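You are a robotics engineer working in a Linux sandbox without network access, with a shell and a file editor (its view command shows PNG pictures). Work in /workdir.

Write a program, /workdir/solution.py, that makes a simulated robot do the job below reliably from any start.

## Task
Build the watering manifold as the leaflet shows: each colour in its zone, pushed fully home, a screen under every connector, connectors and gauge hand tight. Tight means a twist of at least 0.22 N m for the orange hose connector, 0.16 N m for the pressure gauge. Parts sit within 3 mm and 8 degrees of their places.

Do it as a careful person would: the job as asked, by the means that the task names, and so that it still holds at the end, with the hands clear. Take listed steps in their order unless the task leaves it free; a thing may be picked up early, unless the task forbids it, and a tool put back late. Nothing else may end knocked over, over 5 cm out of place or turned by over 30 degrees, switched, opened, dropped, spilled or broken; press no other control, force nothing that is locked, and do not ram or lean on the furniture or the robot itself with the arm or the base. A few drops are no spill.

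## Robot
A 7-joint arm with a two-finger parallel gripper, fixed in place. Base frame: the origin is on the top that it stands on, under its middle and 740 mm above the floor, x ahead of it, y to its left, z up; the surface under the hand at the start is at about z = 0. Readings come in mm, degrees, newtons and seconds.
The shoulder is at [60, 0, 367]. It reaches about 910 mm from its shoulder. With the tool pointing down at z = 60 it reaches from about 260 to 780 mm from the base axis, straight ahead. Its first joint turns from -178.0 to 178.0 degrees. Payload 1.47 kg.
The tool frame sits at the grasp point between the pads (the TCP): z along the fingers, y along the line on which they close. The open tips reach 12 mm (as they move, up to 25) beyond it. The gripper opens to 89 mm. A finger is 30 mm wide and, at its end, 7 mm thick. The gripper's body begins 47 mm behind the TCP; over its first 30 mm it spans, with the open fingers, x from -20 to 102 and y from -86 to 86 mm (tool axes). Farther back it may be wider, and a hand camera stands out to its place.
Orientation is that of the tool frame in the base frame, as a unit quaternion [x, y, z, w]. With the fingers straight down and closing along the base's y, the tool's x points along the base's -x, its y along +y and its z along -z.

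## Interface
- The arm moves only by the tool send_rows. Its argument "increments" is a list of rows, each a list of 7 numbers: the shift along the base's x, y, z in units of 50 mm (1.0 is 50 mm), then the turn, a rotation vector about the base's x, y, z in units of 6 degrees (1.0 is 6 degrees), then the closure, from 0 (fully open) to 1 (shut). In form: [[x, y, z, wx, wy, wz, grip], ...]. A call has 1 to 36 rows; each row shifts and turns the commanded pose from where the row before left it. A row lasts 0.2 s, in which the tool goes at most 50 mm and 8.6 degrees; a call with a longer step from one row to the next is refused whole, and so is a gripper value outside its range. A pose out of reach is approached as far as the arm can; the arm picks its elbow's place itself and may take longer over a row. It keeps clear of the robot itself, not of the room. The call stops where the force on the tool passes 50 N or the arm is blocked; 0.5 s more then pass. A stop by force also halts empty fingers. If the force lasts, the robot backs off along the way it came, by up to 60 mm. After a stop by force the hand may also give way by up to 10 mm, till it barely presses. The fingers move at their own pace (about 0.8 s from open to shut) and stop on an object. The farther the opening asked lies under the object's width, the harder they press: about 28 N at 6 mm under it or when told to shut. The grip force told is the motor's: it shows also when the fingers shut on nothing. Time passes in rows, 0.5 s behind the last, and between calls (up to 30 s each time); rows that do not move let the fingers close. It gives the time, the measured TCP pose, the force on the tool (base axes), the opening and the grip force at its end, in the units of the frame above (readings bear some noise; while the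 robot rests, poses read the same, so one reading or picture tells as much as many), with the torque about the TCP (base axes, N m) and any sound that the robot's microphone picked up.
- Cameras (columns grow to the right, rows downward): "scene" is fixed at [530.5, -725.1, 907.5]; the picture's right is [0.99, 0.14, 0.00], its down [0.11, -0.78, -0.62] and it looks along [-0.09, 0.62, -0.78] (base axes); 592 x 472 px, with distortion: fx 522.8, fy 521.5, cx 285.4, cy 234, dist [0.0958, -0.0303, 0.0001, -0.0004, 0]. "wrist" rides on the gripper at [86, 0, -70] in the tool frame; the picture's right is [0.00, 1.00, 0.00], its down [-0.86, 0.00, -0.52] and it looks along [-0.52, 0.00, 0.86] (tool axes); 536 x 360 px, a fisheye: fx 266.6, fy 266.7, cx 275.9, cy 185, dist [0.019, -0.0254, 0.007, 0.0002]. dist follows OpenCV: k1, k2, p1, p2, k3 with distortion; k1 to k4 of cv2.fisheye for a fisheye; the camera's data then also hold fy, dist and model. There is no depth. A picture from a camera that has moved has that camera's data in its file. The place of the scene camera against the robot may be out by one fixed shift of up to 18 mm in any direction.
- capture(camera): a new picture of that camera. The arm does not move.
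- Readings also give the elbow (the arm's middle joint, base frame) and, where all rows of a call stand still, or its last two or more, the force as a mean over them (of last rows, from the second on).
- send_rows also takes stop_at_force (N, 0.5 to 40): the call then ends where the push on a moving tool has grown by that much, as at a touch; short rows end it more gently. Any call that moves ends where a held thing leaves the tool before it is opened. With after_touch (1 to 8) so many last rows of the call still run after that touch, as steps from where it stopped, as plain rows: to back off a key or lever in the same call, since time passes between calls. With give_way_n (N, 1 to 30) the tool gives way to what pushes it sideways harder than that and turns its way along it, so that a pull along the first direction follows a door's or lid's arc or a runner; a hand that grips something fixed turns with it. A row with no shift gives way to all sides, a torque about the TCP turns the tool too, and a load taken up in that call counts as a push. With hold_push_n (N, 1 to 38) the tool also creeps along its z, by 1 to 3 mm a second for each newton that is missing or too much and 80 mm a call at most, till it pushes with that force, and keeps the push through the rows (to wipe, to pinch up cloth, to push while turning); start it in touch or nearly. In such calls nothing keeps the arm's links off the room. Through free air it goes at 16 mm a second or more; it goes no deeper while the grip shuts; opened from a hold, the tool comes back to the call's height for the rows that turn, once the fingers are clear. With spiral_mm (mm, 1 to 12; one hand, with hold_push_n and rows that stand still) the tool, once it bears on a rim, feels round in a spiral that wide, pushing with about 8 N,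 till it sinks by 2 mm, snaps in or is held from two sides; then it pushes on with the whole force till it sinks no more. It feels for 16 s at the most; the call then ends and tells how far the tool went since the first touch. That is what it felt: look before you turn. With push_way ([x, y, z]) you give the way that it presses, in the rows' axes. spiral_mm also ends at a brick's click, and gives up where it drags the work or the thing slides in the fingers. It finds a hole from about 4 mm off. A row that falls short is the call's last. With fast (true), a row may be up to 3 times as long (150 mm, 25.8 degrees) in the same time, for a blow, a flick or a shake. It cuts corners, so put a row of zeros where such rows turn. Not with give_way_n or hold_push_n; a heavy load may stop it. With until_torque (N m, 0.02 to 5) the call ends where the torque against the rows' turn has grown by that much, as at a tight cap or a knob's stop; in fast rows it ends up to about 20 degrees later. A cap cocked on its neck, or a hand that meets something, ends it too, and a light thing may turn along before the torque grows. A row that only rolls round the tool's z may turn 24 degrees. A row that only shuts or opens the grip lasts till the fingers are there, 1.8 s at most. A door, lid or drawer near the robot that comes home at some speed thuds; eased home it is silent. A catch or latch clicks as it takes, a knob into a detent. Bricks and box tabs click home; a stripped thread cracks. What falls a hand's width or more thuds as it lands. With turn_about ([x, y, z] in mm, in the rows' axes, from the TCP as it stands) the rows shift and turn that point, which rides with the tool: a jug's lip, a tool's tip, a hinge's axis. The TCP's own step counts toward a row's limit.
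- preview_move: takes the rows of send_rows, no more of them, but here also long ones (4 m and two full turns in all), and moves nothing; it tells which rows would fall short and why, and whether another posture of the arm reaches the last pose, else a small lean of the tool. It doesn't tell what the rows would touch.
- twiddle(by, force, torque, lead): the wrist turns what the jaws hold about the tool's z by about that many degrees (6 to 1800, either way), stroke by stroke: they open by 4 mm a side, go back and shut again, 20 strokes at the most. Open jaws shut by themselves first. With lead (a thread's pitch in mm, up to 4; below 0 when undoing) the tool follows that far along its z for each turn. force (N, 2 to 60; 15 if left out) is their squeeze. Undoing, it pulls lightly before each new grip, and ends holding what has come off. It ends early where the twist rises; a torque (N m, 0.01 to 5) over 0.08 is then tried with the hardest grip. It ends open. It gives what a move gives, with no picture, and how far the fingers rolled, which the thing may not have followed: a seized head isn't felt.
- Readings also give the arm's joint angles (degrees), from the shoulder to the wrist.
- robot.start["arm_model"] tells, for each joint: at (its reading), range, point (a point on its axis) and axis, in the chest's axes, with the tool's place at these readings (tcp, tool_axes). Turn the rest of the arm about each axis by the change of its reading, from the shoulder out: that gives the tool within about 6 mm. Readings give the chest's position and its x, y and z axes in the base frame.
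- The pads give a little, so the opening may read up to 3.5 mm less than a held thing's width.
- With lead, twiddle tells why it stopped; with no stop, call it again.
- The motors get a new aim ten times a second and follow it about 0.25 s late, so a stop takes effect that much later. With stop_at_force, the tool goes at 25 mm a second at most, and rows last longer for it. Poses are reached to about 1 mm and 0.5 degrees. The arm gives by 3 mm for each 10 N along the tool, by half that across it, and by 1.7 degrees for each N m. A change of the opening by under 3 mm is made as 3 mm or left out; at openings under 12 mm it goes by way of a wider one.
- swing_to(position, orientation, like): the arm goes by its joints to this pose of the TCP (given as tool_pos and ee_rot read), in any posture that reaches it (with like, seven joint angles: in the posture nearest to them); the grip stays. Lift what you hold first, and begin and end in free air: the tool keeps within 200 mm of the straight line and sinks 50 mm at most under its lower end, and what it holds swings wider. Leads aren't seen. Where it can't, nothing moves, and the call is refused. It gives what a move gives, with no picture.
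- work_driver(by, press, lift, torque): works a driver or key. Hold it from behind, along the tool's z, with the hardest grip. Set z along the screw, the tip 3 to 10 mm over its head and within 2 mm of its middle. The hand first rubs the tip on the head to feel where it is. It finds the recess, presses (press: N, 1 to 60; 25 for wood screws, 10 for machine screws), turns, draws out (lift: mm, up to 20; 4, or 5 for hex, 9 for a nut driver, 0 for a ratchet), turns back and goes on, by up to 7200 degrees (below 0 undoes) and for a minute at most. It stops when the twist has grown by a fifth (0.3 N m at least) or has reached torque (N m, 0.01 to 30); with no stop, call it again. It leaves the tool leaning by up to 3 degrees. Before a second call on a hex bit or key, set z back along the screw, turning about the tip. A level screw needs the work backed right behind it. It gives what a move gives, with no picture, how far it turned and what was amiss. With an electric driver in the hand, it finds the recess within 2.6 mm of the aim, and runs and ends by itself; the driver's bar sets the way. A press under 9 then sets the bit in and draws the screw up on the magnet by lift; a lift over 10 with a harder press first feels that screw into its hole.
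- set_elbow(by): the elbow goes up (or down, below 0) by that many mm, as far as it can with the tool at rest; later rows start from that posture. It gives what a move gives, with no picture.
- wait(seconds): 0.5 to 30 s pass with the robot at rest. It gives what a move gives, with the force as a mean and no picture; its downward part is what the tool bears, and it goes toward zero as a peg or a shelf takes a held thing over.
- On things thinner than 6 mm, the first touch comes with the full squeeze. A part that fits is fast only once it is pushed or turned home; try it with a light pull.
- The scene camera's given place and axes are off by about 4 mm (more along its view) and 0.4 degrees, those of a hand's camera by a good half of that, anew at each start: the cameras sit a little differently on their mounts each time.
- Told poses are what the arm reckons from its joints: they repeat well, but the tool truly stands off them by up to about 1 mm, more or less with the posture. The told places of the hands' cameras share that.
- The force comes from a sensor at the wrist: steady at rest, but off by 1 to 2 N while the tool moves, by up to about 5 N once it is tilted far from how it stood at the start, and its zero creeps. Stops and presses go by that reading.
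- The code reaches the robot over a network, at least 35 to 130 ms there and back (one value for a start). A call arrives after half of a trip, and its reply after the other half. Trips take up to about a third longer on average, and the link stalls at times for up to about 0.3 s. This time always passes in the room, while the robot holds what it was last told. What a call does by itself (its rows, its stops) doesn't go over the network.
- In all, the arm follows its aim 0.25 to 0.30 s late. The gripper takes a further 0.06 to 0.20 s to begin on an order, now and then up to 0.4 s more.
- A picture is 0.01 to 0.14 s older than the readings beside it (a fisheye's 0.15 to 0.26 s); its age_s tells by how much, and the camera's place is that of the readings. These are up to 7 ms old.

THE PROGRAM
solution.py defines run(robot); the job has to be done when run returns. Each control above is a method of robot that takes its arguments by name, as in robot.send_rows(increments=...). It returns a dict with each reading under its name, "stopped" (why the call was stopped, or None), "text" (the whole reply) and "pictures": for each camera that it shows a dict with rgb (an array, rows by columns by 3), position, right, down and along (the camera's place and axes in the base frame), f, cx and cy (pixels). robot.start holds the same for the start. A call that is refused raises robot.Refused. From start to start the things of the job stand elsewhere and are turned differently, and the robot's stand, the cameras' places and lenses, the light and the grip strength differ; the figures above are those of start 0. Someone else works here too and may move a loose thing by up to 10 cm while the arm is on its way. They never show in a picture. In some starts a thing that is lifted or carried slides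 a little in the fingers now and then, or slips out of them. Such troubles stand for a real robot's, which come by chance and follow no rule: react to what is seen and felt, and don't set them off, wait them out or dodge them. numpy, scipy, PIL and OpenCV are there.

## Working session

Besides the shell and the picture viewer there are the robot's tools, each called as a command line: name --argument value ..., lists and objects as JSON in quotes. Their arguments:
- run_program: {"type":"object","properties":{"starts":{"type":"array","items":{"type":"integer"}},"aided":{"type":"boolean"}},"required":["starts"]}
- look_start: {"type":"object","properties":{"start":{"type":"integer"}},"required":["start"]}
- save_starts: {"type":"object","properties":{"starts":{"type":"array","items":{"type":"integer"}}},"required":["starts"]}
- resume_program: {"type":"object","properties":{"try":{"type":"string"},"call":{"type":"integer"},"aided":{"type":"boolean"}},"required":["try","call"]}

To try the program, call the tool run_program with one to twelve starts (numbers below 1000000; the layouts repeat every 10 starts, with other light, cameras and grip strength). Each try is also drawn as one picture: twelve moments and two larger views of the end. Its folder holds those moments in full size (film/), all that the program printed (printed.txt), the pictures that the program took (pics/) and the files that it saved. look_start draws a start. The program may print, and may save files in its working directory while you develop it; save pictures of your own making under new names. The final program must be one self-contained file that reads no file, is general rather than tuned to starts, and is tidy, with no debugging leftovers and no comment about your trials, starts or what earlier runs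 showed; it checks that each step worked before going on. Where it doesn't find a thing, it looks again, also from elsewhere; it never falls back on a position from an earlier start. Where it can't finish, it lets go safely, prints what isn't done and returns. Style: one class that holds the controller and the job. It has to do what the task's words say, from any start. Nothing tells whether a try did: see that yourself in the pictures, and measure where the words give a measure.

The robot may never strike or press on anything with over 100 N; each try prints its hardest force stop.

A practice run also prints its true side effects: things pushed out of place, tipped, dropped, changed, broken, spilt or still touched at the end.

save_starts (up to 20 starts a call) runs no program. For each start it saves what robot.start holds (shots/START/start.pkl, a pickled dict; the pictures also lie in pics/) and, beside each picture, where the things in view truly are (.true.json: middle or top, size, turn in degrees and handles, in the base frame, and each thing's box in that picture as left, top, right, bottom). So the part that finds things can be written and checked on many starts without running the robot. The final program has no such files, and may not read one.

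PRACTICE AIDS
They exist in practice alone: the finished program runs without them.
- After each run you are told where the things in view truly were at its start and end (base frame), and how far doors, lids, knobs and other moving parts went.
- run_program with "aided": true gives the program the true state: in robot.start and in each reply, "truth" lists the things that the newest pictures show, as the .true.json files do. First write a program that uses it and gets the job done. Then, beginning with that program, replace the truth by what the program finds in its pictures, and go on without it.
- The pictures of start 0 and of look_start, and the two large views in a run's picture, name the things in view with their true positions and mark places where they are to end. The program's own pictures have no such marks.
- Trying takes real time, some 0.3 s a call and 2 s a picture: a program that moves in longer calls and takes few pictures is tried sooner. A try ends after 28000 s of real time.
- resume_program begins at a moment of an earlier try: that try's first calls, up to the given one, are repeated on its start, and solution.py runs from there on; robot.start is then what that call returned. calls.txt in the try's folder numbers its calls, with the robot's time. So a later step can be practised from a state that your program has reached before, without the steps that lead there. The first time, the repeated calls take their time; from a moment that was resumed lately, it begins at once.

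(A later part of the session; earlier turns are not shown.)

```bash
cd /workdir && cat src/30_see* 
```

```text
    # ---------------------------------------------------------------- seeing

    def view(self, picture, mount=np.eye(4)):
        """A picture with its camera, and for each colour how surely (-1 to 1) each pixel has it."""
        told = shift(*picture["position"])
        told[:3, :3] = Rotation.from_matrix(np.array([picture[k] for k in ("right", "down", "along")]).T).as_matrix()
        rgb = np.asarray(picture["rgb"], np.float32)[..., :3]
        log = np.log(cv2.GaussianBlur(rgb, (0, 0), 0.6) + 8)
        tint = np.dstack([log[..., 0] - log[..., 1], log[..., 2] - log[..., 1], log.mean(2)])
        wood, samples = np.array([0.16, -0.28, 4.95]), tint[::3, ::3]  # the table's wood sets the white balance
        for within in (0.15, 0.1, 0.07, 0.07):
            like = samples[(np.linalg.norm(samples[..., :2] - wood[:2], axis=2) < within) & (samples[..., 2] > 4)]
            wood = np.median(like, 0) if len(like) > 300 else wood
        u, v, light = np.moveaxis(tint - (wood - [0.15, -0.28, 0]).astype(np.float32), 2, 0)
        strength, hue = np.hypot(u, v), np.degrees(np.arctan2(v, u))
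        maps = [np.minimum((strength - least) / 0.1, (within - np.abs(wrap(hue - centre))) / 6)
                for centre, within, least in self.HUES.values()]
        plain = np.maximum(0.18 - strength, 0.16 - np.hypot(u - 0.04, v + 0.06)) / 0.05  # or tinted by the table
        black = np.maximum(np.minimum(plain, (-0.5 - light) / 0.15),
                           np.minimum((-0.85 - light) / 0.15, (0.45 - strength) / 0.1))
        pale = np.minimum(plain, (light + 0.99) / 0.15)
        maps += [np.minimum(plain, (light + 0.25) / 0.2), np.minimum(pale, (0.05 - light) / 0.15), pale,
                 black, np.maximum(black, np.minimum((0.3 - strength) / 0.05, (-0.15 - light) / 0.15)),
                 (0.17 - np.hypot(u - 0.17, v + 0.33)) / 0.05, np.zeros_like(u)]
        colours = np.clip(maps, -1, 1)
        colours[:, [0, -1]] = colours[:, :, [0, -1]] = 0
        return SimpleNamespace(rgb=rgb, colours=colours, told=told, pose=told @ mount, lens=picture,
                               hidden=np.pad(np.zeros(np.subtract(u.shape, 2), bool), 1, constant_values=True))

    def look(self):
        """A picture from the hand at rest."""
        self.note(self.robot.wait(seconds=0.5))
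        view = self.view(self.robot.capture(camera="wrist")["pictures"]["wrist"], self.mount)
        view.tool, view.gap, view.joints = self.pose, self.gap, self.joints
        return view

    @staticmethod
    def project(view, points):
        lens, k = view.lens, view.lens["dist"]
        q = (points - view.pose[:3, 3]) @ view.pose[:3, :3]
        r = np.hypot(q[..., 0], q[..., 1]) + 1e-9
        off_axis = np.arctan2(r, q[..., 2])
        if lens["model"] == "fisheye":
            t, k = np.minimum(off_axis, 1.5), k[::-1]
        else:
            t, k = np.tan(np.minimum(off_axis, 0.85)), [k[4], k[1], k[0]]
        scale = t * np.polyval([*k, 1], t * t) / r
        return q[..., :2] * scale[..., None] * [lens["f"], lens["fy"]] + [lens["cx"], lens["cy"]]

    @staticmethod
    def cells(view, pixels):
        """The rows and columns of pixels, kept inside the picture."""
        height, width = view.hidden.shape
        return (np.clip(pixels[..., 1] + 0.5, 0, height - 1).astype(int),
                np.clip(pixels[..., 0] + 0.5, 0, width - 1).astype(int))

    def hide(self, view, bench=True, margin=2):
        """Leaves out of a view the robot and, with bench, all but the bare table and the loose parts."""
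        around = np.radians(np.arange(0, 360, 15))
        ring = np.stack([np.cos(around), np.sin(around), 0 * around], 1)
        square = np.clip(ring * np.sqrt(2), -1, 1)
        arm = np.c_[self.arm_balls(view.joints[None])[0][0], self.ball_radius][:12]
        fingers = np.vstack([self.finger_balls(view.gap), self.HAND_BALLS[5:8]])
        mask = np.zeros(view.hidden.shape, np.uint8)
        outlines = []
        if bench:
            for beyond, height in ((0, 0), (45, 20)):
                table = apply(self.manifold, square * [328 + beyond, 365 + beyond, 0] + [-38, -68, height])
                mask = cv2.fillPoly(np.ones_like(mask), [self.project(view, table).round().astype(np.int32)], 0)
                view.colours[len(self.HUES):, mask > 0] = 0  # the floor and the tubes are grey and white too
            for solid in self.fixtures() + [s for part in self.fitted for s in self.part_solids(part.kind, part.pose)]:
                points = square * solid[12:15] + ring * solid[15] + np.linspace(-1, 1, 7)[:, None, None] * solid[14] * Z
                outlines.append(apply(inverse(np.r_[solid[:12], 0, 0, 0, 1].reshape(4, 4)), points.reshape(-1, 3)))
        for *centre, radius in np.vstack([arm, np.c_[apply(view.tool, fingers[:, :3]), fingers[:, 3] + margin]]):
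            outlines.append(centre + radius * np.vstack([ring, ring[:, [2, 0, 1]], ring[:, [1, 2, 0]]]))
        for points in outlines:
            if angle(points - view.pose[:3, 3], view.pose[:3, 2]).min() < 75:
                cv2.fillConvexPoly(mask, cv2.convexHull(self.project(view, points).round().astype(np.int32)), 1)
        view.hidden |= cv2.dilate(mask, np.ones((3, 3))).astype(bool) | (view.rgb.max(2) < 4)
        view.colours[:, view.hidden] = 0
        return view

    def cover(self, shape, poses, views):
        """For each pose: the area over which the views show the thing's colours less that over
        which they show others, and the area in sight."""
        shown = in_sight = 0
        points = shape.points
        for view in views:
            rays = unit((view.pose[:3, 3] - poses[:, None, :3, 3]) @ poses[:, :3, :3] - points)
            areas = np.maximum((rays * shape.normals).sum(2), 0) * shape.areas
            for body in shape.profiles if len(shape.profiles) > 1 else []:  # one body may hide the other
                along = ((body.x * X - points) * rays)[..., :2].sum(2) / (1.0001 - rays[..., 2] ** 2)
                areas[(along > 0) & self.within(body, points + along[..., None] * rays, -0.5)] = 0
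            rows, columns = self.cells(view, self.project(view, apply(poses, points)))
            shown += (areas * view.colours[shape.colours, rows, columns]).sum(1)
            in_sight += (areas * ~view.hidden[rows, columns] * (shape.colours < len(self.COLOURS) - 1)).sum(1)
        return shown / len(views), in_sight / len(views)

    def search(self, shape, poses, views, freedoms):
        """The pose that suits the views best, by trying the poses and ever smaller moves of the best."""
        for scale in (1, 0.7, 0.45, 0.3, 0.15, 0.08):
            best = poses[np.argsort(-self.cover(shape, poses, views)[0])[:2 + int(6 * scale)]]
            poses = [moved(pose, apply(pose, shape.middle),
                           self.random.normal(0, scale, (22, len(freedoms(pose)))) @ freedoms(pose))
                     for pose in best]
            poses = np.vstack([best, *poses])
        return poses[np.argmax(self.cover(shape, poses, views)[0])]

    def likeness(self, shape, pose, views):
        """How well (1 at best) the views show the thing there, and no more of its colour around it."""
        shown, area = self.cover(shape, pose[None], views)
        spill = []
        for view in views:
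            inner, outer = (cv2.fillConvexPoly(np.zeros(view.hidden.shape, np.uint8), cv2.convexHull(
                self.project(view, apply(pose, shape.points + grow * shape.normals)).round().astype(np.int32)), 1)
                for grow in (2.5, 10))
            spill += [0, *view.colours[shape.colour][(outer > inner) & ~view.hidden].clip(0)]
        return float(shown[0] / (area[0] + shape.areas.sum() / 60) - 1.5 * np.mean(spill))

    @staticmethod
    def within(body, points, margin):
        """Which points lie inside a round body that is widened by a margin."""
        radii = np.interp(points[..., 2], *body.corners.T[::-1], -99, -99)
        return np.hypot(points[..., 0] - body.x, points[..., 1]) < radii + margin

    def outline(self, shape, eye):
        """Points on the edges of a thing as seen from an eye in its frame, the edges' directions and colours."""
        found = []
        for body in shape.profiles:
            ex, ey, ez = eye - body.x * X
            toward, away = np.arctan2(ey, ex), np.hypot(ex, ey)
            for k, ((r, s), (out, up), colour) in enumerate(zip(body.corners, body.normals, body.colours)):
                if r > 0:  # the ring between two stretches, where they part in colour or one faces away
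                    around = np.linspace(0, 2 * np.pi, int(2.5 * r) + 8, endpoint=False)
                    before, after = (n[0] * (away * np.cos(around - toward) - r) + n[1] * (ez - s) > 0
                                     for n in body.normals[k - 1:k + 1])
                    keep = (before != after) | (before & (colour != body.colours[k - 1]))
                    colours = np.where(before & after, min(colour, body.colours[k - 1]),
                                       np.where(after, colour, body.colours[k - 1]))
                    cos, sin = np.cos(around), np.sin(around)
                    ring = np.broadcast_arrays(body.x + r * cos, r * sin, s, -sin, cos, 0, colours)
                    found.append(np.stack(ring, 1)[keep])
                rise = body.corners[k + 1] - body.corners[k]
                side = (r - up / out * (ez - s)) / (away + 1e-9) if out > 0.3 else 1
                if abs(side) < 1:  # the two lines along which the wall turns away
                    r, s = (body.corners[k] + np.linspace(0, 1, int(rise[1] / 2.5) + 3)[1:-1, None] * rise).T
                    for around in toward + np.arccos(side) * np.array([1, -1]):
                        cos, sin = np.cos(around), np.sin(around)
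                        line = np.broadcast_arrays(body.x + r * cos, r * sin, s, -up * cos, -up * sin, out, colour)
                        found.append(np.stack(line, 1))
        found = np.vstack(found)
        sight = found[:, None, :3] + unit(eye - found[:, None, :3]) * np.geomspace(1, 60, 14)[:, None]
        for body in shape.profiles:
            clear = ~self.within(body, sight, -0.3).any(1)
            found, sight = found[clear], sight[clear]
        return found[:, :3], found[:, 3:6], found[:, 6].astype(int)

    def edges(self, view, points, directions, colours, reach, channels):
        """Looks across each point's edge for the steepest change: its pixel, the way across, and a weight."""
        pixels = self.project(view, points)
        across = unit(self.project(view, points + 0.1 * directions) - pixels)[:, ::-1] * [1, -1]
        steps = np.arange(-reach - 1.5, reach + 1.6, 0.5)
        strips = (pixels[:, None] + steps[:, None] * across[:, None]).astype(np.float32)
        values = cv2.remap(view.rgb, strips[..., 0], strips[..., 1], cv2.INTER_LINEAR) @ channels
        slope = np.linalg.norm(values[:, 4:] - values[:, :-4], axis=2)
        crests = slope[:, 1:-1] >= np.maximum(slope[:, :-2], slope[:, 2:])
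        peaks = crests * slope[:, 1:-1] * np.exp(-0.5 * (steps[3:-3] / reach) ** 2)
        best = peaks.argmax(1)
        before, top, after = (slope[np.arange(len(best)), best + k] for k in range(3))
        offset = steps[3:-3][best] + np.clip(0.25 * (after - before) / (2 * top - before - after + 1e-6), -0.3, 0.3)
        pixels = pixels + offset[:, None] * across
        beside = self.cells(view, pixels[:, None] + np.array([-2.5, -1.5, 1.5, 2.5])[:, None] * across[:, None])
        valid = (view.colours[(colours[:, None], *beside)].max(1) > 0) & ~view.hidden[beside].any(1)
        return pixels, across, valid * np.clip((peaks.max(1) - 8) / 25, 0, 1)

    def adjust(self, pixels_of, edges, start, tolerance):
        """The parameters, each about 1 in size, that put the model's pixels on the edges found."""
        found, across, weight = (np.concatenate(column) for column in zip(*edges))

        def misfit(x):
            error = weight * ((pixels_of(x) - found) * across).sum(1) / tolerance
            return np.r_[0.6 * error / np.sqrt(1 + error ** 2 / 4), x]

        return least_squares(misfit, start, method="lm", x_scale=0.1, max_nfev=12 * len(start) + 12, xtol=1e-4).x

    def refine(self, shape, pose, views, freedoms):
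        """Fits the thing's outline to the edges in the views, moving it by the freedoms (k, 6) alone."""
        centre, x = apply(pose, shape.middle), np.zeros(len(freedoms))
        for reach in (4, 3, 2, 1.5):
            now = moved(pose, centre, x @ freedoms)
            lines = [self.outline(shape, apply(inverse(now), view.pose[:3, 3])) for view in views]
            edges = [self.edges(view, apply(now, points), directions @ now[:3, :3].T, colours, reach, self.CHANNELS)
                     for view, (points, directions, colours) in zip(views, lines)]

            def pixels_of(x):
                trial = moved(pose, centre, x @ freedoms)
                return np.vstack([self.project(view, apply(trial, line[0])) for view, line in zip(views, lines)])

            x = self.adjust(pixels_of, edges, x, reach / 5)
        return moved(pose, centre, x @ freedoms)

    def on_edges(self, shape, poses, view):
        """For poses close to the first: the share of the thing's outline that runs along edges in the view."""
        image = cv2.GaussianBlur(np.sqrt(view.rgb) * 20, (0, 0), 0.8) @ self.CHANNELS
        slope = np.gradient(image, axis=1) + 1j * np.gradient(image, axis=0)
        grain = (slope ** 2).sum(2) / ((np.abs(slope) ** 2).sum(2) + 9) * ~view.hidden
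        grain = cv2.GaussianBlur(grain.real, (0, 0), 1) + 1j * cv2.GaussianBlur(grain.imag, (0, 0), 1)
        points, directions, _ = self.outline(shape, apply(inverse(poses[0]), view.pose[:3, 3]))
        pixels = self.project(view, apply(poses, points))
        along = unit(self.project(view, apply(poses[0], points + 0.1 * directions)) - pixels[0]) @ [1, -1j]
        return -(grain[self.cells(view, pixels)] * along ** 2).real.mean(1)

    def peaks(self, views, colours, frame, reach, size, count):
        """Places on the level of a frame, within reach of its origin, where the views show most of the colours."""
        step = max(size / 4, reach / 300)
        along = np.arange(-reach, reach, step)
        points = apply(frame, np.stack([*grid(along, along), np.zeros(len(along) ** 2)], 1))
        total = weights = 0
        for view in views:
            cells = self.cells(view, self.project(view, points))
            weight = ~view.hidden[cells] / ((points - view.pose[:3, 3]) ** 2).sum(1) ** 2
            total += weight * view.colours[colours].max(0)[cells].clip(0)
            weights += weight
        share = cv2.GaussianBlur((total / (weights + 1e-20)).reshape(len(along), -1), (0, 0), size / step / 2)
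        top = ((share >= cv2.dilate(share, np.ones((9, 9)))) & (share > 0.08)).ravel()
        return points[top][np.argsort(-share.ravel()[top])[:count]]
```

```bash
cd /workdir && cat src/40_find* src/45_survey*
```

```text
    # ---------------------------------------------------------------- finding the manifold

    def aim_camera(self, point, distance, unlike=(), rolled=None, slants=(8, 22, 36, 50)):
        """Takes the camera to where it sees a point, if it can from another side than the views unlike."""
        slant, around, roll = grid(slants, np.arange(0, 360, 45), np.arange(0, 360, 30))
        sides = shift(*point) @ turn(Z, around) @ turn(Y, slant)
        cameras = sides @ turn(Z, roll - around) @ shift(z=distance) @ turn(X, 170)
        tools, sights = cameras @ inverse(self.camera), cameras[:, :3, 3] - point
        solids = self.solids()
        blocked = self.distance(point + unit(sights)[:, None] * np.arange(55, distance, 10)[:, None], 0, solids) < 15
        costs = (slant / 30) ** 2 + (angle(tools[:, :3, 2], -Z) / 45) ** 2 + 6 * blocked
        for view in unlike:
            costs += np.maximum(0, 35 - angle(sights, view.pose[:3, 3] - point)) / 5
        if rolled is not None:
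            costs += np.abs(wrap(roll - rolled)) / 20
        room = self.hand_room(tools, self.riding(), solids)
        costs += np.maximum(0, 50 - room) / 15
        self.go(tools[:, None], np.where((room > 25) & (self.spare_reach(tools) > 8), costs, np.inf))
        return self.look()

    def pattern(self, marks):
        """A thing known only by some spots on it and around it: (x, y, z, colour, weight)."""
        return SimpleNamespace(points=np.array([m[:3] for m in marks], float), normals=np.tile(Z, (len(marks), 1)),
                               colours=np.array([self.COLOURS.index(m[3]) for m in marks]),
                               areas=np.array([m[4] for m in marks]), profiles=[], middle=np.zeros(3))

    def spot_manifold(self, views):
        """Looks for the row of labels in front of the white pipe: how well it is seen, and its frame."""
        marks = [(x + 23 + dx, self.LABEL_Y + dy, self.LABEL_Z, colour, 1.2)
                 for x, colour in zip(self.PORTS, self.VALVES) for dx in (-2, 2) for dy in (-3, 3)]
        marks += [(x + dx, self.LABEL_Y + dy, self.LABEL_Z, "wood", 0.5)
                  for x in self.PORTS for dx in (-40, 40) for dy in (-6, 6)]
        marks += [(x, y, 0, "wood", 0.5) for x in range(-160, 161, 40) for y in (-65, -80)]
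        marks += [(x, y, 45, "white", 0.6) for x in range(-170, 171, 20) for y in (-8, 4)]
        shape = self.pattern(marks)
        poses = [shift(*place) @ turn(Z, np.arange(0, 360, 3)) @ shift(-x - 23, -self.LABEL_Y, -self.LABEL_Z)
                 for x, colour in zip(self.PORTS, self.VALVES)
                 for place in self.peaks(views, [self.COLOURS.index(colour)], shift(z=self.LABEL_Z), 900, 8, 25)]
        if not poses:
            return 0.0, None
        pose = self.search(shape, np.vstack(poses), views, lambda pose: np.diag([3, 3, 0, 0, 0, 1.5]))
        shown, area = self.cover(shape, pose[None], views)
        return shown[0] / (area[0] + 5), pose

    def find_manifold(self):
        """First roughly, from the scene camera or with the hand turned about; then from close by."""
        for _ in range(8):
            views = [self.view(self.robot.capture(camera="scene")["pictures"]["scene"]), self.look()]
            seen, pose = max((self.spot_manifold([view]) for view in views), key=lambda found: found[0])
            if seen > 0.4:
                self.manifold = pose
                seen, pose = self.spot_manifold([self.aim_camera(apply(pose, (0, -50, 0)), 360)])
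                if seen > 0.4:
                    self.manifold = pose
                    return
            self.manifold = None
            self.glide(self.aim @ turn(Z, self.random.uniform(-120, 120) / 2 - self.joints[6] / 2) @ shift(z=-15))
        raise Setback("the manifold is not to be seen")

    def calibrate(self, views):
        """Fits the manifold's place and the camera's seat on the hand to the labels' edges in all views."""
        rim = [(x + dx, dy, 1, 0) for x in self.PORTS for dx in range(-25, 14, 4) for dy in (-10.1, 10.1)]
        rim += [(x, dy, 0, 1) for x in (*np.subtract(self.PORTS, 30.2), self.PORTS[3] + 30.2) for dy in range(-6, 7, 2)]
        points = np.array([(x, self.LABEL_Y + dy, self.LABEL_Z) for x, dy, _, _ in rim])
        directions = np.array([(ax, ay, 0) for _, _, ax, ay in rim], float)
        colours = np.full(len(points), self.COLOURS.index("wood"))
        warmth = np.array([[1], [0], [-1]], np.float32)
        rough, x = self.manifold, np.zeros(10)

        def pixels_of(x):
            self.mount = moved(np.eye(4), np.zeros(3), x[:6] * [2, 2, 2, 0.3, 0.3, 0.3])
            self.manifold = moved(rough, rough[:3, 3], np.r_[x[6:9] * [10, 10, 3], 0, 0, 3 * x[9]])
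            for view in views:
                view.pose = view.told @ self.mount
            return np.vstack([self.project(view, apply(self.manifold, points)) for view in views])

        for reach in (7, 6, 5, 4, 3, 2, 1.5):
            pixels_of(x)
            placed = apply(self.manifold, points), directions @ self.manifold[:3, :3].T
            edges = [self.edges(view, *placed, colours, reach, warmth) for view in views]
            x = self.adjust(pixels_of, edges, x, reach / 3)
        found, across, weight = (np.concatenate(column) for column in zip(*edges))
        error = np.abs(((pixels_of(x) - found) * across).sum(1))
        if (weight * (error < 1.5)).sum() < 250:
            raise Setback("the labels are not seen well enough")

    def measure_leaflet(self, views):
        """Finds the foot of the leaflet, which stands behind the manifold, by its white margin against the table."""
        face = turn(X, -self.LEAFLET_LEAN)
        marks = [(*apply(face, (x, 0, z)), "white", 1) for x in (-207, -204, 204, 207) for z in range(5, 60, 6)]
        marks += [(x, y, 0, "wood", 1) for x in (-217, -213, 213, 217) for y in range(0, 16, 3)]
        marks += [mark for x in range(-200, 201, 20)
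                  for mark in ((*apply(face, (x, 0, 3)), "white", 1), (x, -3, 0, "wood", 1))]
        x, y, turned = grid(np.arange(-60, 61, 5), np.arange(110, 160, 4), np.arange(-5, 5.1, 1))
        self.leaflet = self.search(self.pattern(marks), self.manifold @ shift(x, y) @ turn(Z, turned), views,
                                   lambda pose: np.diag([3, 3, 0, 0, 0, 0.7]))

    def survey(self):
        """Measures the manifold from four sides, with the hand turned four ways, and finds the parts."""
        self.find_manifold()
        views = []
        for x, rolled in ((-60, 0), (60, 90), (60, 180), (-60, 270)):
            views.append(self.aim_camera(apply(self.manifold, (x, self.LABEL_Y, 15)), 210, views, rolled))
        views += [self.aim_camera(apply(self.manifold, (x, y, 0)), 330) for x, y in self.BENCH]
        views = [self.hide(view, bench=False) for view in views]
        self.manifold = self.spot_manifold(views)[1]
        self.calibrate(views)
        self.measure_leaflet(views)
        self.discover([self.hide(view) for view in views])

    # ---------------------------------------------------------------- finding the parts

    def middle(self, part):
        return apply(part.pose, self.shapes[part.kind].middle)

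    def ground(self, place):
        """The point under a place on the table, the holder or the board."""
        x, y, _ = apply(inverse(self.manifold), place)
        height = 15 if abs(x) < 190 and abs(y) < 50 else 6 if abs(x) < 135 and abs(y + 120) < 25 else 0
        return apply(self.manifold, (x, y, height))

    def best_views(self, place, views):
        """The up to three views that show a place best."""
        around = place + np.stack(grid((-20, 0, 20), (-20, 0, 20), (0,)), 1)
        worth = np.array([np.mean(~view.hidden[self.cells(view, self.project(view, around))]) ** 2
                          / np.linalg.norm(view.pose[:3, 3] - place) for view in views])
        return [views[k] for k in np.argsort(-worth)[:3] if worth[k] >= 0.35 * worth.max()]

    def freedoms(self, pose, level):
        """The ways in which a resting thing's pose is uncertain, by how much; with level, those along the table."""
        ways = [[*4 * X, 0, 0, 0], [*4 * Y, 0, 0, 0], [0, 0, 0, *8 * Z], [0, 0, 0, *12 * pose[:3, 2]]]
        return np.array(ways if level else ways + [[*1.5 * Z, 0, 0, 0], [0, 0, 0, *2 * X], [0, 0, 0, *2 * Y]])

    def identify(self, kind, place, views):
        """The part of a kind, resting in any way near a place, that suits the views best in its colours and
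        its edges; None if there is none."""
        shape, guesses = self.shapes[kind], []
        for tilt in shape.tilts:
            for roll in shape.rolls if tilt % 180 else (0,):
                headings = np.arange(0, 360, 20) if tilt % 180 or len(shape.rolls) > 1 else np.zeros(1)
                poses = shift(*self.ground(place)) @ turn(Z, headings) @ self.rest(shape, tilt, roll)
                pose = self.search(shape, poses, views, lambda pose: self.freedoms(pose, True))
                guesses.append((self.likeness(shape, pose, views), pose))
        parts = []
        for likeness, pose in sorted(guesses, key=lambda guess: -guess[0])[:4]:
            if likeness > 0.15:
                pose = self.polish(shape, pose, views)
                outlined = np.mean([self.on_edges(shape, pose[None], view) for view in views])
                score = self.likeness(shape, pose, views) + outlined
                if score > 0.72:
                    parts.append(SimpleNamespace(kind=kind, pose=pose, score=score, tries=0))
        return max(parts, key=lambda part: part.score, default=None)

    def polish(self, shape, pose, views):
        """Fits a resting thing to the edges in the views; its height and tilt too, if it does not rest flat."""
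        pose, propped = (self.refine(shape, pose, views, self.freedoms(pose, level)) for level in (True, False))
        if angle(pose[:3, 2], propped[:3, 2]) > 7 or abs(apply(propped - pose, shape.middle)[2]) > 4:
            pose = propped
        rolls = np.arange(-45, 46, 3)
        lows = np.array([self.lowest(shape, pose @ turn(Z, roll)) for roll in rolls]) - self.manifold[2, 3]
        return pose @ turn(Z, rolls[np.argmin(np.abs(rolls) - 9 * np.minimum(lows + 1, 0))])  # no handle in the table

    def wanted(self, kind):
        """How many parts of a kind are neither fitted, nor held, nor known to lie somewhere."""
        known = self.loose + self.fitted + [self.held] * (self.held is not None)
        return (3 if kind in ("screen", "connector") else 1) - sum(part.kind == kind for part in known)

    def discover(self, views):
        """Looks in the views for the parts that are missing."""
        def free(kind, place):
            taken = [solid for part in self.loose for solid in self.part_solids(part.kind, part.pose)]
            return self.distance(place[None, None], 0, taken)[0] > 0.5 * self.shapes[kind].radius

        candidates = []
        for kind, shape in self.shapes.items():
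            if self.wanted(kind):
                level = self.manifold @ shift(-40, -60, shape.height)
                colours = [shape.colour] + [self.COLOURS.index("white")] * (kind == "gauge")
                places = [place for place in self.peaks(views, colours, level, 430, 2 * shape.radius, 15)
                          if free(kind, place)]
                candidates += [self.identify(kind, place, self.best_views(place, views))
                               for place in places[:4 + self.wanted(kind)]]
        for part in sorted(filter(None, candidates), key=lambda part: -part.score):
            if self.wanted(part.kind) and free(part.kind, self.middle(part)):
                self.loose.append(part)

    def gone(self, part, view):
        """Whether a view shows a part's place well, but not the part."""
        shape = self.shapes[part.kind]
        shown, area = self.cover(shape, part.pose[None], [view])
        near = np.linalg.norm(view.pose[:3, 3] - self.middle(part)) < 300
        close_by = shift(*grid((0, -1, 1), (0, -1, 1))) @ part.pose
        return (near and area[0] > shape.areas[shape.colours == shape.colour].sum() / 9 and shown[0] < 0.25 * area[0]
                and self.on_edges(shape, close_by, view).max() < 0.45)

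    def forget(self, part):
        self.loose = [other for other in self.loose if other is not part]
        self.fitted = [other for other in self.fitted if other is not part]

    def update(self, view):
        """Follows the loose parts that have been moved; one that is not seen again keeps its old place."""
        gone = [part for part in self.loose if self.gone(part, view)]
        for part in gone:
            self.forget(part)
        if gone:
            self.discover([view])
        for part in gone:
            if self.wanted(part.kind):
                self.loose.append(part)
        return view

    def hunt(self, kind, near):
        """Looks for a missing part: about where it was last, then all over the bench, each time from new sides."""
        spots = [(*apply(inverse(self.manifold), near)[:2], 300)] * 2
        spots += [(x, y, 320) for x, y in self.BENCH]
        spots += [(x, y, 230) for x in (-300, -150, 0, 150, 260) for y in (90, -90, -280)]
        views = []
        for x, y, distance in spots:
            try:
                views.append(self.hide(self.aim_camera(apply(self.manifold, (x, y, 0)), distance, views[-1:])))
            except Setback:
                continue
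            self.discover(views[-1:])
            if any(part.kind == kind for part in self.loose):
                return
        raise Setback(f"the {kind} is nowhere to be seen")

    def examine(self, kind):
        """Measures a loose part of a kind from two sides."""
        place = self.pose[:3, 3]
        for _ in range(6):
            if not any(part.kind == kind for part in self.loose):
                self.hunt(kind, place)
            part = min((part for part in self.loose if part.kind == kind),
                       key=lambda part: abs((inverse(self.manifold) @ part.pose)[1, 3] - 30) + 200 * part.tries)
            place, views = self.middle(part), []
            for distance in (200, 180):
                views.append(self.hide(self.aim_camera(place, distance, views)))
                if self.gone(part, views[-1]):
                    break
            else:
                found = self.identify(kind, place, views)
                if found and found.score > 0.85 and not any(self.gone(found, view) for view in views):
                    part.pose = found.pose
                    self.update(views[-1])
                    return part
            self.forget(part)
            self.discover(views[-1:])
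        raise Setback(f"the {kind} cannot be made out")
```

```bash
cd /workdir && cat src/50_hold*
```

```text
    # ---------------------------------------------------------------- taking and setting down

    def holds(self, kind, to_fit):
        """Poses of the tool on a part, all closing along the part's y; the widths gripped, and costs."""
        shape, poses, widths, costs = self.shapes[kind], [], [], []
        limit = 165 if not to_fit else 0 if kind in self.THREADS else 45 if kind == "screen" else 90
        for k, (low, high, radius) in enumerate(shape.grips[:1] if limit < 90 else shape.grips):
            short = high - low < 10
            s, depth, lean, off = grid(np.linspace(low, high, int((high - low) / 8) + 2), (0, 2, 4, 6, 9, 13, 17),
                                       np.arange(-limit, limit + 1, 15), (0, -5, 5, -9, 9) if short else (0,))
            tip = self.tip(2 * radius)
            tools = shift(z=s) @ turn(Y, 180 - lean) @ shift(off, 0, depth - tip)
            axis = apply(inverse(tools), np.arange(low + 0.5, high)[:, None] * Z)
            on_pad = (np.abs(axis[..., 0]) < 13.5) & (np.abs(axis[..., 2] - tip + 16.5) < 14)
            contact = on_pad.sum(1)
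            aside = np.abs((axis[..., 0] * on_pad).sum(1)) / np.maximum(contact, 1)
            good = contact >= min(8, 0.7 * (high - low))
            poses.append(tools[good])
            widths.append(np.full(good.sum(), 2 * radius))
            costs.append((np.maximum(0, min(20, high - low) - contact) / 3 + (aside / 6) ** 2 + 4 * short * k)[good])
        return np.vstack(poses), np.concatenate(widths), np.concatenate(costs)

    def way_costs(self, ways, width, opening, solids):
        """What ways (n, m, 4, 4) cost on which the hand passes open, and holds a width at the middle pose:
        the less room and reach are left, the more it leans and the more it is like a grasp that failed, the more."""
        tools = ways[:, ways.shape[1] // 2]
        lean, reach = angle(tools[:, :3, 2], -Z), self.spare_reach(ways).min(1)
        costs = (lean / 45) ** 2 + 2 * np.maximum(0, -tools[:, 2, 0]) + np.maximum(0, 40 - reach) / 10
        for miss in self.misses:
            apart = np.linalg.norm((tools - miss)[:, :3, 3], axis=1) / 30 + angle(tools[:, :3, 2], miss[:3, 2]) / 60
            costs += 10 * np.maximum(0, np.abs(tools[:, :3, 1] @ miss[:3, 1]) ** 4 - apart)
        room = np.where((lean < 100) & (reach > 2), 6.0, 0)
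        open_hand = np.vstack([np.add(self.HAND_BALLS, [0, 0, 0, 4]), self.finger_balls(opening)])
        for poses, balls in [(tools, self.finger_balls(width)), *((poses, open_hand) for poses in ways.swapaxes(0, 1))]:
            left = room > 0.8
            if left.any():
                room[left] = np.minimum(room[left], self.hand_room(poses[left], balls, solids, 6.0))
        return np.where(room > 0.8, costs + (6 - room) ** 2 / 8, np.inf)

    @staticmethod
    def way_to_take(tools):
        """Along the fingers to each pose of the tool, then straight up."""
        coming = [tools @ shift(z=-60), tools @ shift(z=-25)]
        return np.stack([*coming, tools, shift(z=15) @ tools, shift(z=45) @ tools], 1)

    @staticmethod
    def way_to_put(tools):
        """Straight down to each pose of the tool, then back along the fingers."""
        return np.stack([shift(z=45) @ tools, tools, tools @ shift(z=-40)], 1)

    def plan_grasp(self, part, seats, seat_costs, to_fit):
        """The best grasp from which a part can go to one of the seats, or None: the way of the tool, the posture
        at its start, the part's pose in the hand, the width gripped, the opening before and the least one after."""
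        shape, solids = self.shapes[part.kind], self.solids(part)
        own = self.part_solids(part.kind, part.pose)
        holds, widths, costs = self.holds(part.kind, to_fit)
        poses = [part.pose] + [part.pose @ shift(z=shape.length) @ turn(Y, 180)] * ("riser" in part.kind)
        if part.kind in self.tops:
            poses = [max(poses, key=lambda pose: pose[:3, 2] @ self.tops[part.kind])]
        turns = np.vstack([pose @ turn(Z, heading(pose[2]) + np.arange(0, 360, 10)) for pose in poses])
        options = []
        for width in np.unique(widths):
            index = np.flatnonzero(widths == width)
            seated = (seats[::3] @ holds[index, None]).reshape(-1, 4, 4)
            onward = self.way_costs(self.way_to_put(seated), width, width + 10, solids)
            costs[index] += (onward.reshape(len(index), -1) + seat_costs[::3]).min(1)
            index, about = grid(index[np.isfinite(costs[index])], np.arange(len(turns)))
            tools = turns[about] @ holds[index]
            keep = np.flatnonzero((tools[:, 2, 2] < -0.3) & (self.spare_reach(tools) > 2))
            for balls, things, least in ((self.finger_balls(width), solids, 0.8), (self.riding(width + 1), own, -0.3)):
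                keep = keep[self.hand_room(tools[keep], balls, things, 1.0) > least] if len(keep) else keep
            for spare, extra in ((16, 0), (10, 0.7), (6, 2)) if len(keep) else ():
                ways = self.way_to_take(tools[keep])
                total = costs[index[keep]] + extra + self.way_costs(ways, width, width + spare, solids)
                total[self.hand_room(ways[:, 1:3], self.riding(width + spare), own, 2.0).min(1) < 1.5] = np.inf
                options += [(c, k, a, width + spare) for c, k, a in zip(total, index[keep], about[keep])
                            if np.isfinite(c)]
        best_of = {}
        for option in sorted(options):
            best_of.setdefault((option[2], round(heading(holds[option[1], ::2, 2]))), option)
        if not best_of:
            return None
        total, index, about, openings = (np.array(column) for column in zip(*best_of.values()))
        ways = self.way_to_take(turns[about] @ holds[index])
        for _ in range(6):
            best = self.choose(ways, total)
            if best is None:
                return None
            _, k, posture = best
            onward, width = self.way_to_put(seats @ holds[index[k]]), widths[index[k]]
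            if self.choose(onward, self.way_costs(onward, width, width + 10, solids) + seat_costs, posture):
                return SimpleNamespace(way=ways[k], posture=posture, width=width, opening=openings[k],
                                       in_hand=inverse(ways[k, 2]) @ poses[about[k] // 36],
                                       least=5 if part.kind == "screen" else width - 4.5)
            total[angle(holds[index, :3, 2], holds[index[k], :3, 2]) < 1] = np.inf
        return None

    def grasp(self, part, plan):
        """Comes over a part, makes sure of its place, takes it and lifts it."""
        shape = self.shapes[part.kind]
        part.tries += 1
        self.open_to(plan.opening)
        self.travel(plan.posture)
        self.trim(plan.way[0])
        view = self.hide(self.look())
        if self.gone(part, view):
            self.forget(part)
            self.discover([view])
            raise Setback(f"the {part.kind} has been moved")
        self.update(view)
        change = self.refine(shape, part.pose, [view], self.freedoms(part.pose, True)[:2] / 6) @ inverse(part.pose)
        way = change @ plan.way
        room = self.hand_room(way[:3], self.riding(plan.opening), self.solids(part)).min()
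        if room < -1 or np.abs(change[:2, 3]).max() > 3:
            raise Setback(f"things have changed around the {part.kind}")
        self.retreat = way[0]
        self.misses.append(way[2])
        if self.line(way[1], step=10, stop_at_force=4) or self.line(way[2] @ shift(z=-2), step=3, stop_at_force=4):
            raise Setback(f"the fingers met something on their way to the {part.kind}")
        self.line(way[2], step=1, stop_at_force=4)
        self.open_to(0)
        if not plan.least < self.gap < plan.width + 3:
            raise Setback(f"the fingers shut to {self.gap:.0f} mm on the {part.kind}, not to {plan.width:.0f} mm")
        self.misses.pop()
        self.forget(part)
        self.held, self.in_hand, self.width = part, inverse(self.pose) @ way[2] @ plan.in_hand, plan.width
        self.in_hand = shift(y=-apply(self.in_hand, shape.middle)[1]) @ self.in_hand
        self.retreat = None
        self.glide(*way[3:], step=12)

    def has_slid(self):
        """Looks whether the held part's outline suits another place between the pads better than its own."""
        shape, view = self.shapes[self.held.kind], self.hide(self.look(), bench=False, margin=-1)
        steps = np.array([0, *range(1, 14), *range(-13, 0)])
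        x, z, turned = grid(steps, steps, steps[steps % 2 == 0])
        middle, far = apply(self.in_hand, shape.middle), np.linalg.norm([x, z, turned], axis=0)
        poses = self.pose @ shift(x, 0, z) @ shift(*middle) @ turn(Y, turned) @ shift(*-middle) @ self.in_hand
        shares = self.on_edges(shape, poses, view) - far / 400
        return shares.max() > shares[far < 3].max() + 0.055

    def carry(self, seats, seat_costs, turning=0):
        """Brings the held part over the best of the seats, from which the tool can turn it by so many
        degrees. Returns the tool's pose with the part seated."""
        ways = self.way_to_put(seats @ inverse(self.in_hand))
        costs = self.way_costs(ways, self.width, self.width + 10, self.solids()) + seat_costs
        spins = seats[:, None] @ turn(Z, -np.arange(0, turning + 1, 20)) @ inverse(self.in_hand)
        return self.go(np.concatenate([ways[:, :1], spins] + [ways[:, 2:]] * (not turning), 1), costs)[1]

    def let_go(self, among):
        """Opens the fingers and draws them back; the part stays where it is, among the loose or the fitted ones."""
        among.append(self.held)
        self.held.pose = self.pose @ self.in_hand
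        if self.held.kind in self.tops:
            self.tops[self.held.kind] = self.held.pose[:3, 2]
        self.held = None
        self.retreat = self.pose @ shift(z=-40)
        self.open_to(self.width + 10)
        self.back_off()

    def back_off(self):
        """Draws the hand back from among things, the way that was kept for it."""
        if self.retreat is not None:
            retreat, self.retreat = self.retreat, None
            self.glide(retreat, step=15)

    def crowding(self, spots, solids):
        """How awkward it is to take a thing from each of some spots on the table."""
        x, y, _ = apply(inverse(self.manifold), spots).T
        low, high = (self.distance(spots[:, None] + height * Z, 0, solids[1:], most)
                     for height, most in ((10, 80), (130, 120)))
        costs = (80 - low) / 10 + (120 - high) / 20 + np.abs(np.linalg.norm(spots, axis=1) - 480) / 80
        return np.where((np.abs(x + 38) < 280) & (np.abs(y + 68) < 310), costs, np.inf)

    def resting_places(self, kind):
        """Poses in which a part can be set down on free spots of the table, with its y level, and their costs."""
        spots = apply(self.manifold, np.stack(grid(np.arange(-280, 231, 30), np.arange(-360, -150, 30), (0,)), 1))
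        shape, crowding, seats, costs = self.shapes[kind], self.crowding(spots, self.solids()), [], []
        for _ in range(3):
            spot, cost = spots[np.argmin(crowding)], crowding.min()
            crowding[np.linalg.norm(spots - spot, axis=1) < 80] = np.inf
            for tilt, roll in zip(*grid(shape.tilts, (-90, 90))):
                headings = np.arange(0, 360, 36) + roll / 10
                seats.append(shift(*spot) @ turn(Z, headings) @ self.rest(shape, tilt, 90) @ turn(Z, roll))
                costs += [cost if tilt == shape.tilts[0] else cost + 8 + tilt / 10] * 10
        return np.vstack(seats), np.array(costs)

    def lower(self, tool):
        """Lowers the held part, to about a pose of the tool, till it touches the table, and leaves it there."""
        if self.pose[2, 3] < tool[2, 3] + 12 or not self.line(shift(z=12) @ tool, step=5, stop_at_force=3):
            self.line(shift(z=-8) @ tool, step=1, stop_at_force=2)
        self.let_go(self.loose)

    def set_down(self):
        """Leaves the held part on a free spot of the table, if it can as it is best taken up again."""
        seats, costs = self.resting_places(self.held.kind)
        seats, drops = seats @ turn(Z, 90 - heading(self.in_hand[1])), np.array([0, 3, 15])
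        self.lower(self.carry(np.vstack(shift(z=drops[:, None]) @ seats), (costs + 2 * drops[:, None]).ravel()))

    def pinches(self, part, solids):
        """Ways on which the pads can pinch a loose part, if only askew or by an edge; the widths, and costs."""
        shape = self.shapes[part.kind]
        draws = self.random.uniform([0, 0, 0, 0, -13, -2], [shape.length, 360, 60, 360, 13, 16], (12000, 6))
        s, azimuth, lean, roll, off, depth = draws.T
        tips = hand(apply(part.pose, s[:, None] * Z).T, azimuth, lean) @ turn(Z, roll) @ shift(off, 0, depth)
        tools = tips @ shift(z=-24)
        room = self.hand_room(tools, np.array(self.HAND_BALLS, float), solids, 6.0)
        tips = tips[(self.spare_reach(tools) > 2) & (room > 3)][:4000]
        skin = np.array([(x + r * np.cos(a), r * np.sin(a), s) for x, low, high, r in shape.cylinders
                         for s in np.linspace(low, high, int((high - low) / 2) + 2)
                         for a in np.radians(range(0, 360, 12))])
        found = []
        for tip in tips:
            points = apply(inverse(tip) @ part.pose, skin)
            beyond = np.maximum(np.abs(points[:, 0]) - 15, points[:, 2])  # how far outside the pads
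            inner, outer = points[beyond < -2], points[beyond < 1.5]
            if len(inner) > 10 and 8 < np.ptp(outer[:, 1]) < 76:
                (low, high), width = np.percentile(outer[:, 1], (0, 100)), np.ptp(outer[:, 1])
                slope = max(high - inner[:, 1].max(), inner[:, 1].min() - low) / 3.5
                across = outer[outer[:, 1] > high - 1].mean(0) - outer[outer[:, 1] < low + 1].mean(0)
                skew = np.linalg.norm(across[::2]) / width
                if max(slope, skew) < 0.55:
                    tool = tip @ shift(0, (low + high) / 2, -self.tip(width))
                    found.append((tool, 2 * np.ceil(width / 2), 14 * slope + 8 * skew))
        if not found:
            raise Setback(f"there is no way to take the {part.kind}")
        tools, widths, costs = (np.array(column) for column in zip(*found))
        ways = self.way_to_take(tools)[:, :3]
        for width in np.unique(widths):
            costs[widths == width] += self.way_costs(ways[widths == width][:, [0, 2, 1]], width, width + 8, solids)
        return ways, widths, costs

    def shift_aside(self, part):
        """Moves a part that offers no proper hold to a freer spot close by, low over the table."""
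        solids, place = self.solids(part), self.ground(self.middle(part))
        far, azimuth, lift = grid((40, 70, 100, 140, 190), np.arange(0, 360, 15), (3, 25, 50))
        moves = (turn(Z, azimuth) @ shift(far))[:, :3, 3]
        paths = shift(z=lift[:, None]) @ shift(*moves.T[..., None] * np.linspace(0, 1, 10))
        room = self.hand_room(paths, self.part_balls(part.kind, part.pose), solids[1:], 6.0)
        clear = room.min(1) > np.minimum(room[:, 0], 5) - 0.3
        move_costs = np.where(clear, self.crowding(place + moves, solids) + far / 100 + lift / 25, np.inf)
        ways, widths, costs = self.pinches(part, solids)
        pinch, move = grid(np.argsort(costs)[:60], np.argsort(move_costs)[:30])
        ways, widths = np.concatenate([ways[pinch], paths[move] @ ways[pinch, 2:]], 1), widths[pinch]
        costs = costs[pinch] + move_costs[move]
        for width in np.unique(widths):
            index = widths == width
            room = self.hand_room(ways[index, 3:], self.riding(width + 8), solids, 2.0).min(1)
            costs[index] += np.where(room > 0.8, 0, np.inf)
        best = self.choose(ways, costs)
        if best is None:
            raise Setback(f"there is no way to take the {part.kind}")
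        way, width = ways[best[1]], widths[best[1]]
        self.grasp(part, SimpleNamespace(way=way[:4], posture=best[2], in_hand=inverse(way[2]) @ part.pose,
                                         width=width, opening=width + 8, least=5))
        self.line(way[-1], step=5, stop_at_force=8)
        self.lower(shift(z=way[2, 2, 3] - self.aim[2, 3] + self.manifold[2, 3] - place[2]) @ self.aim)

    def fetch(self, kind, seats):
        """Takes a part so that it can be fitted. One that lies too awkwardly is first set down better."""
        for _ in range(5):
            part = self.examine(kind)
            plan = self.plan_grasp(part, seats, np.zeros(len(seats)), to_fit=True)
            if plan:
                return self.grasp(part, plan)
            plan = self.plan_grasp(part, *self.resting_places(kind), to_fit=False)
            if plan:
                self.grasp(part, plan)
                self.set_down()
            else:
                part.tries += 1
                self.shift_aside(part)
        raise Setback(f"the {kind} does not come to lie so that it can be fitted")
```

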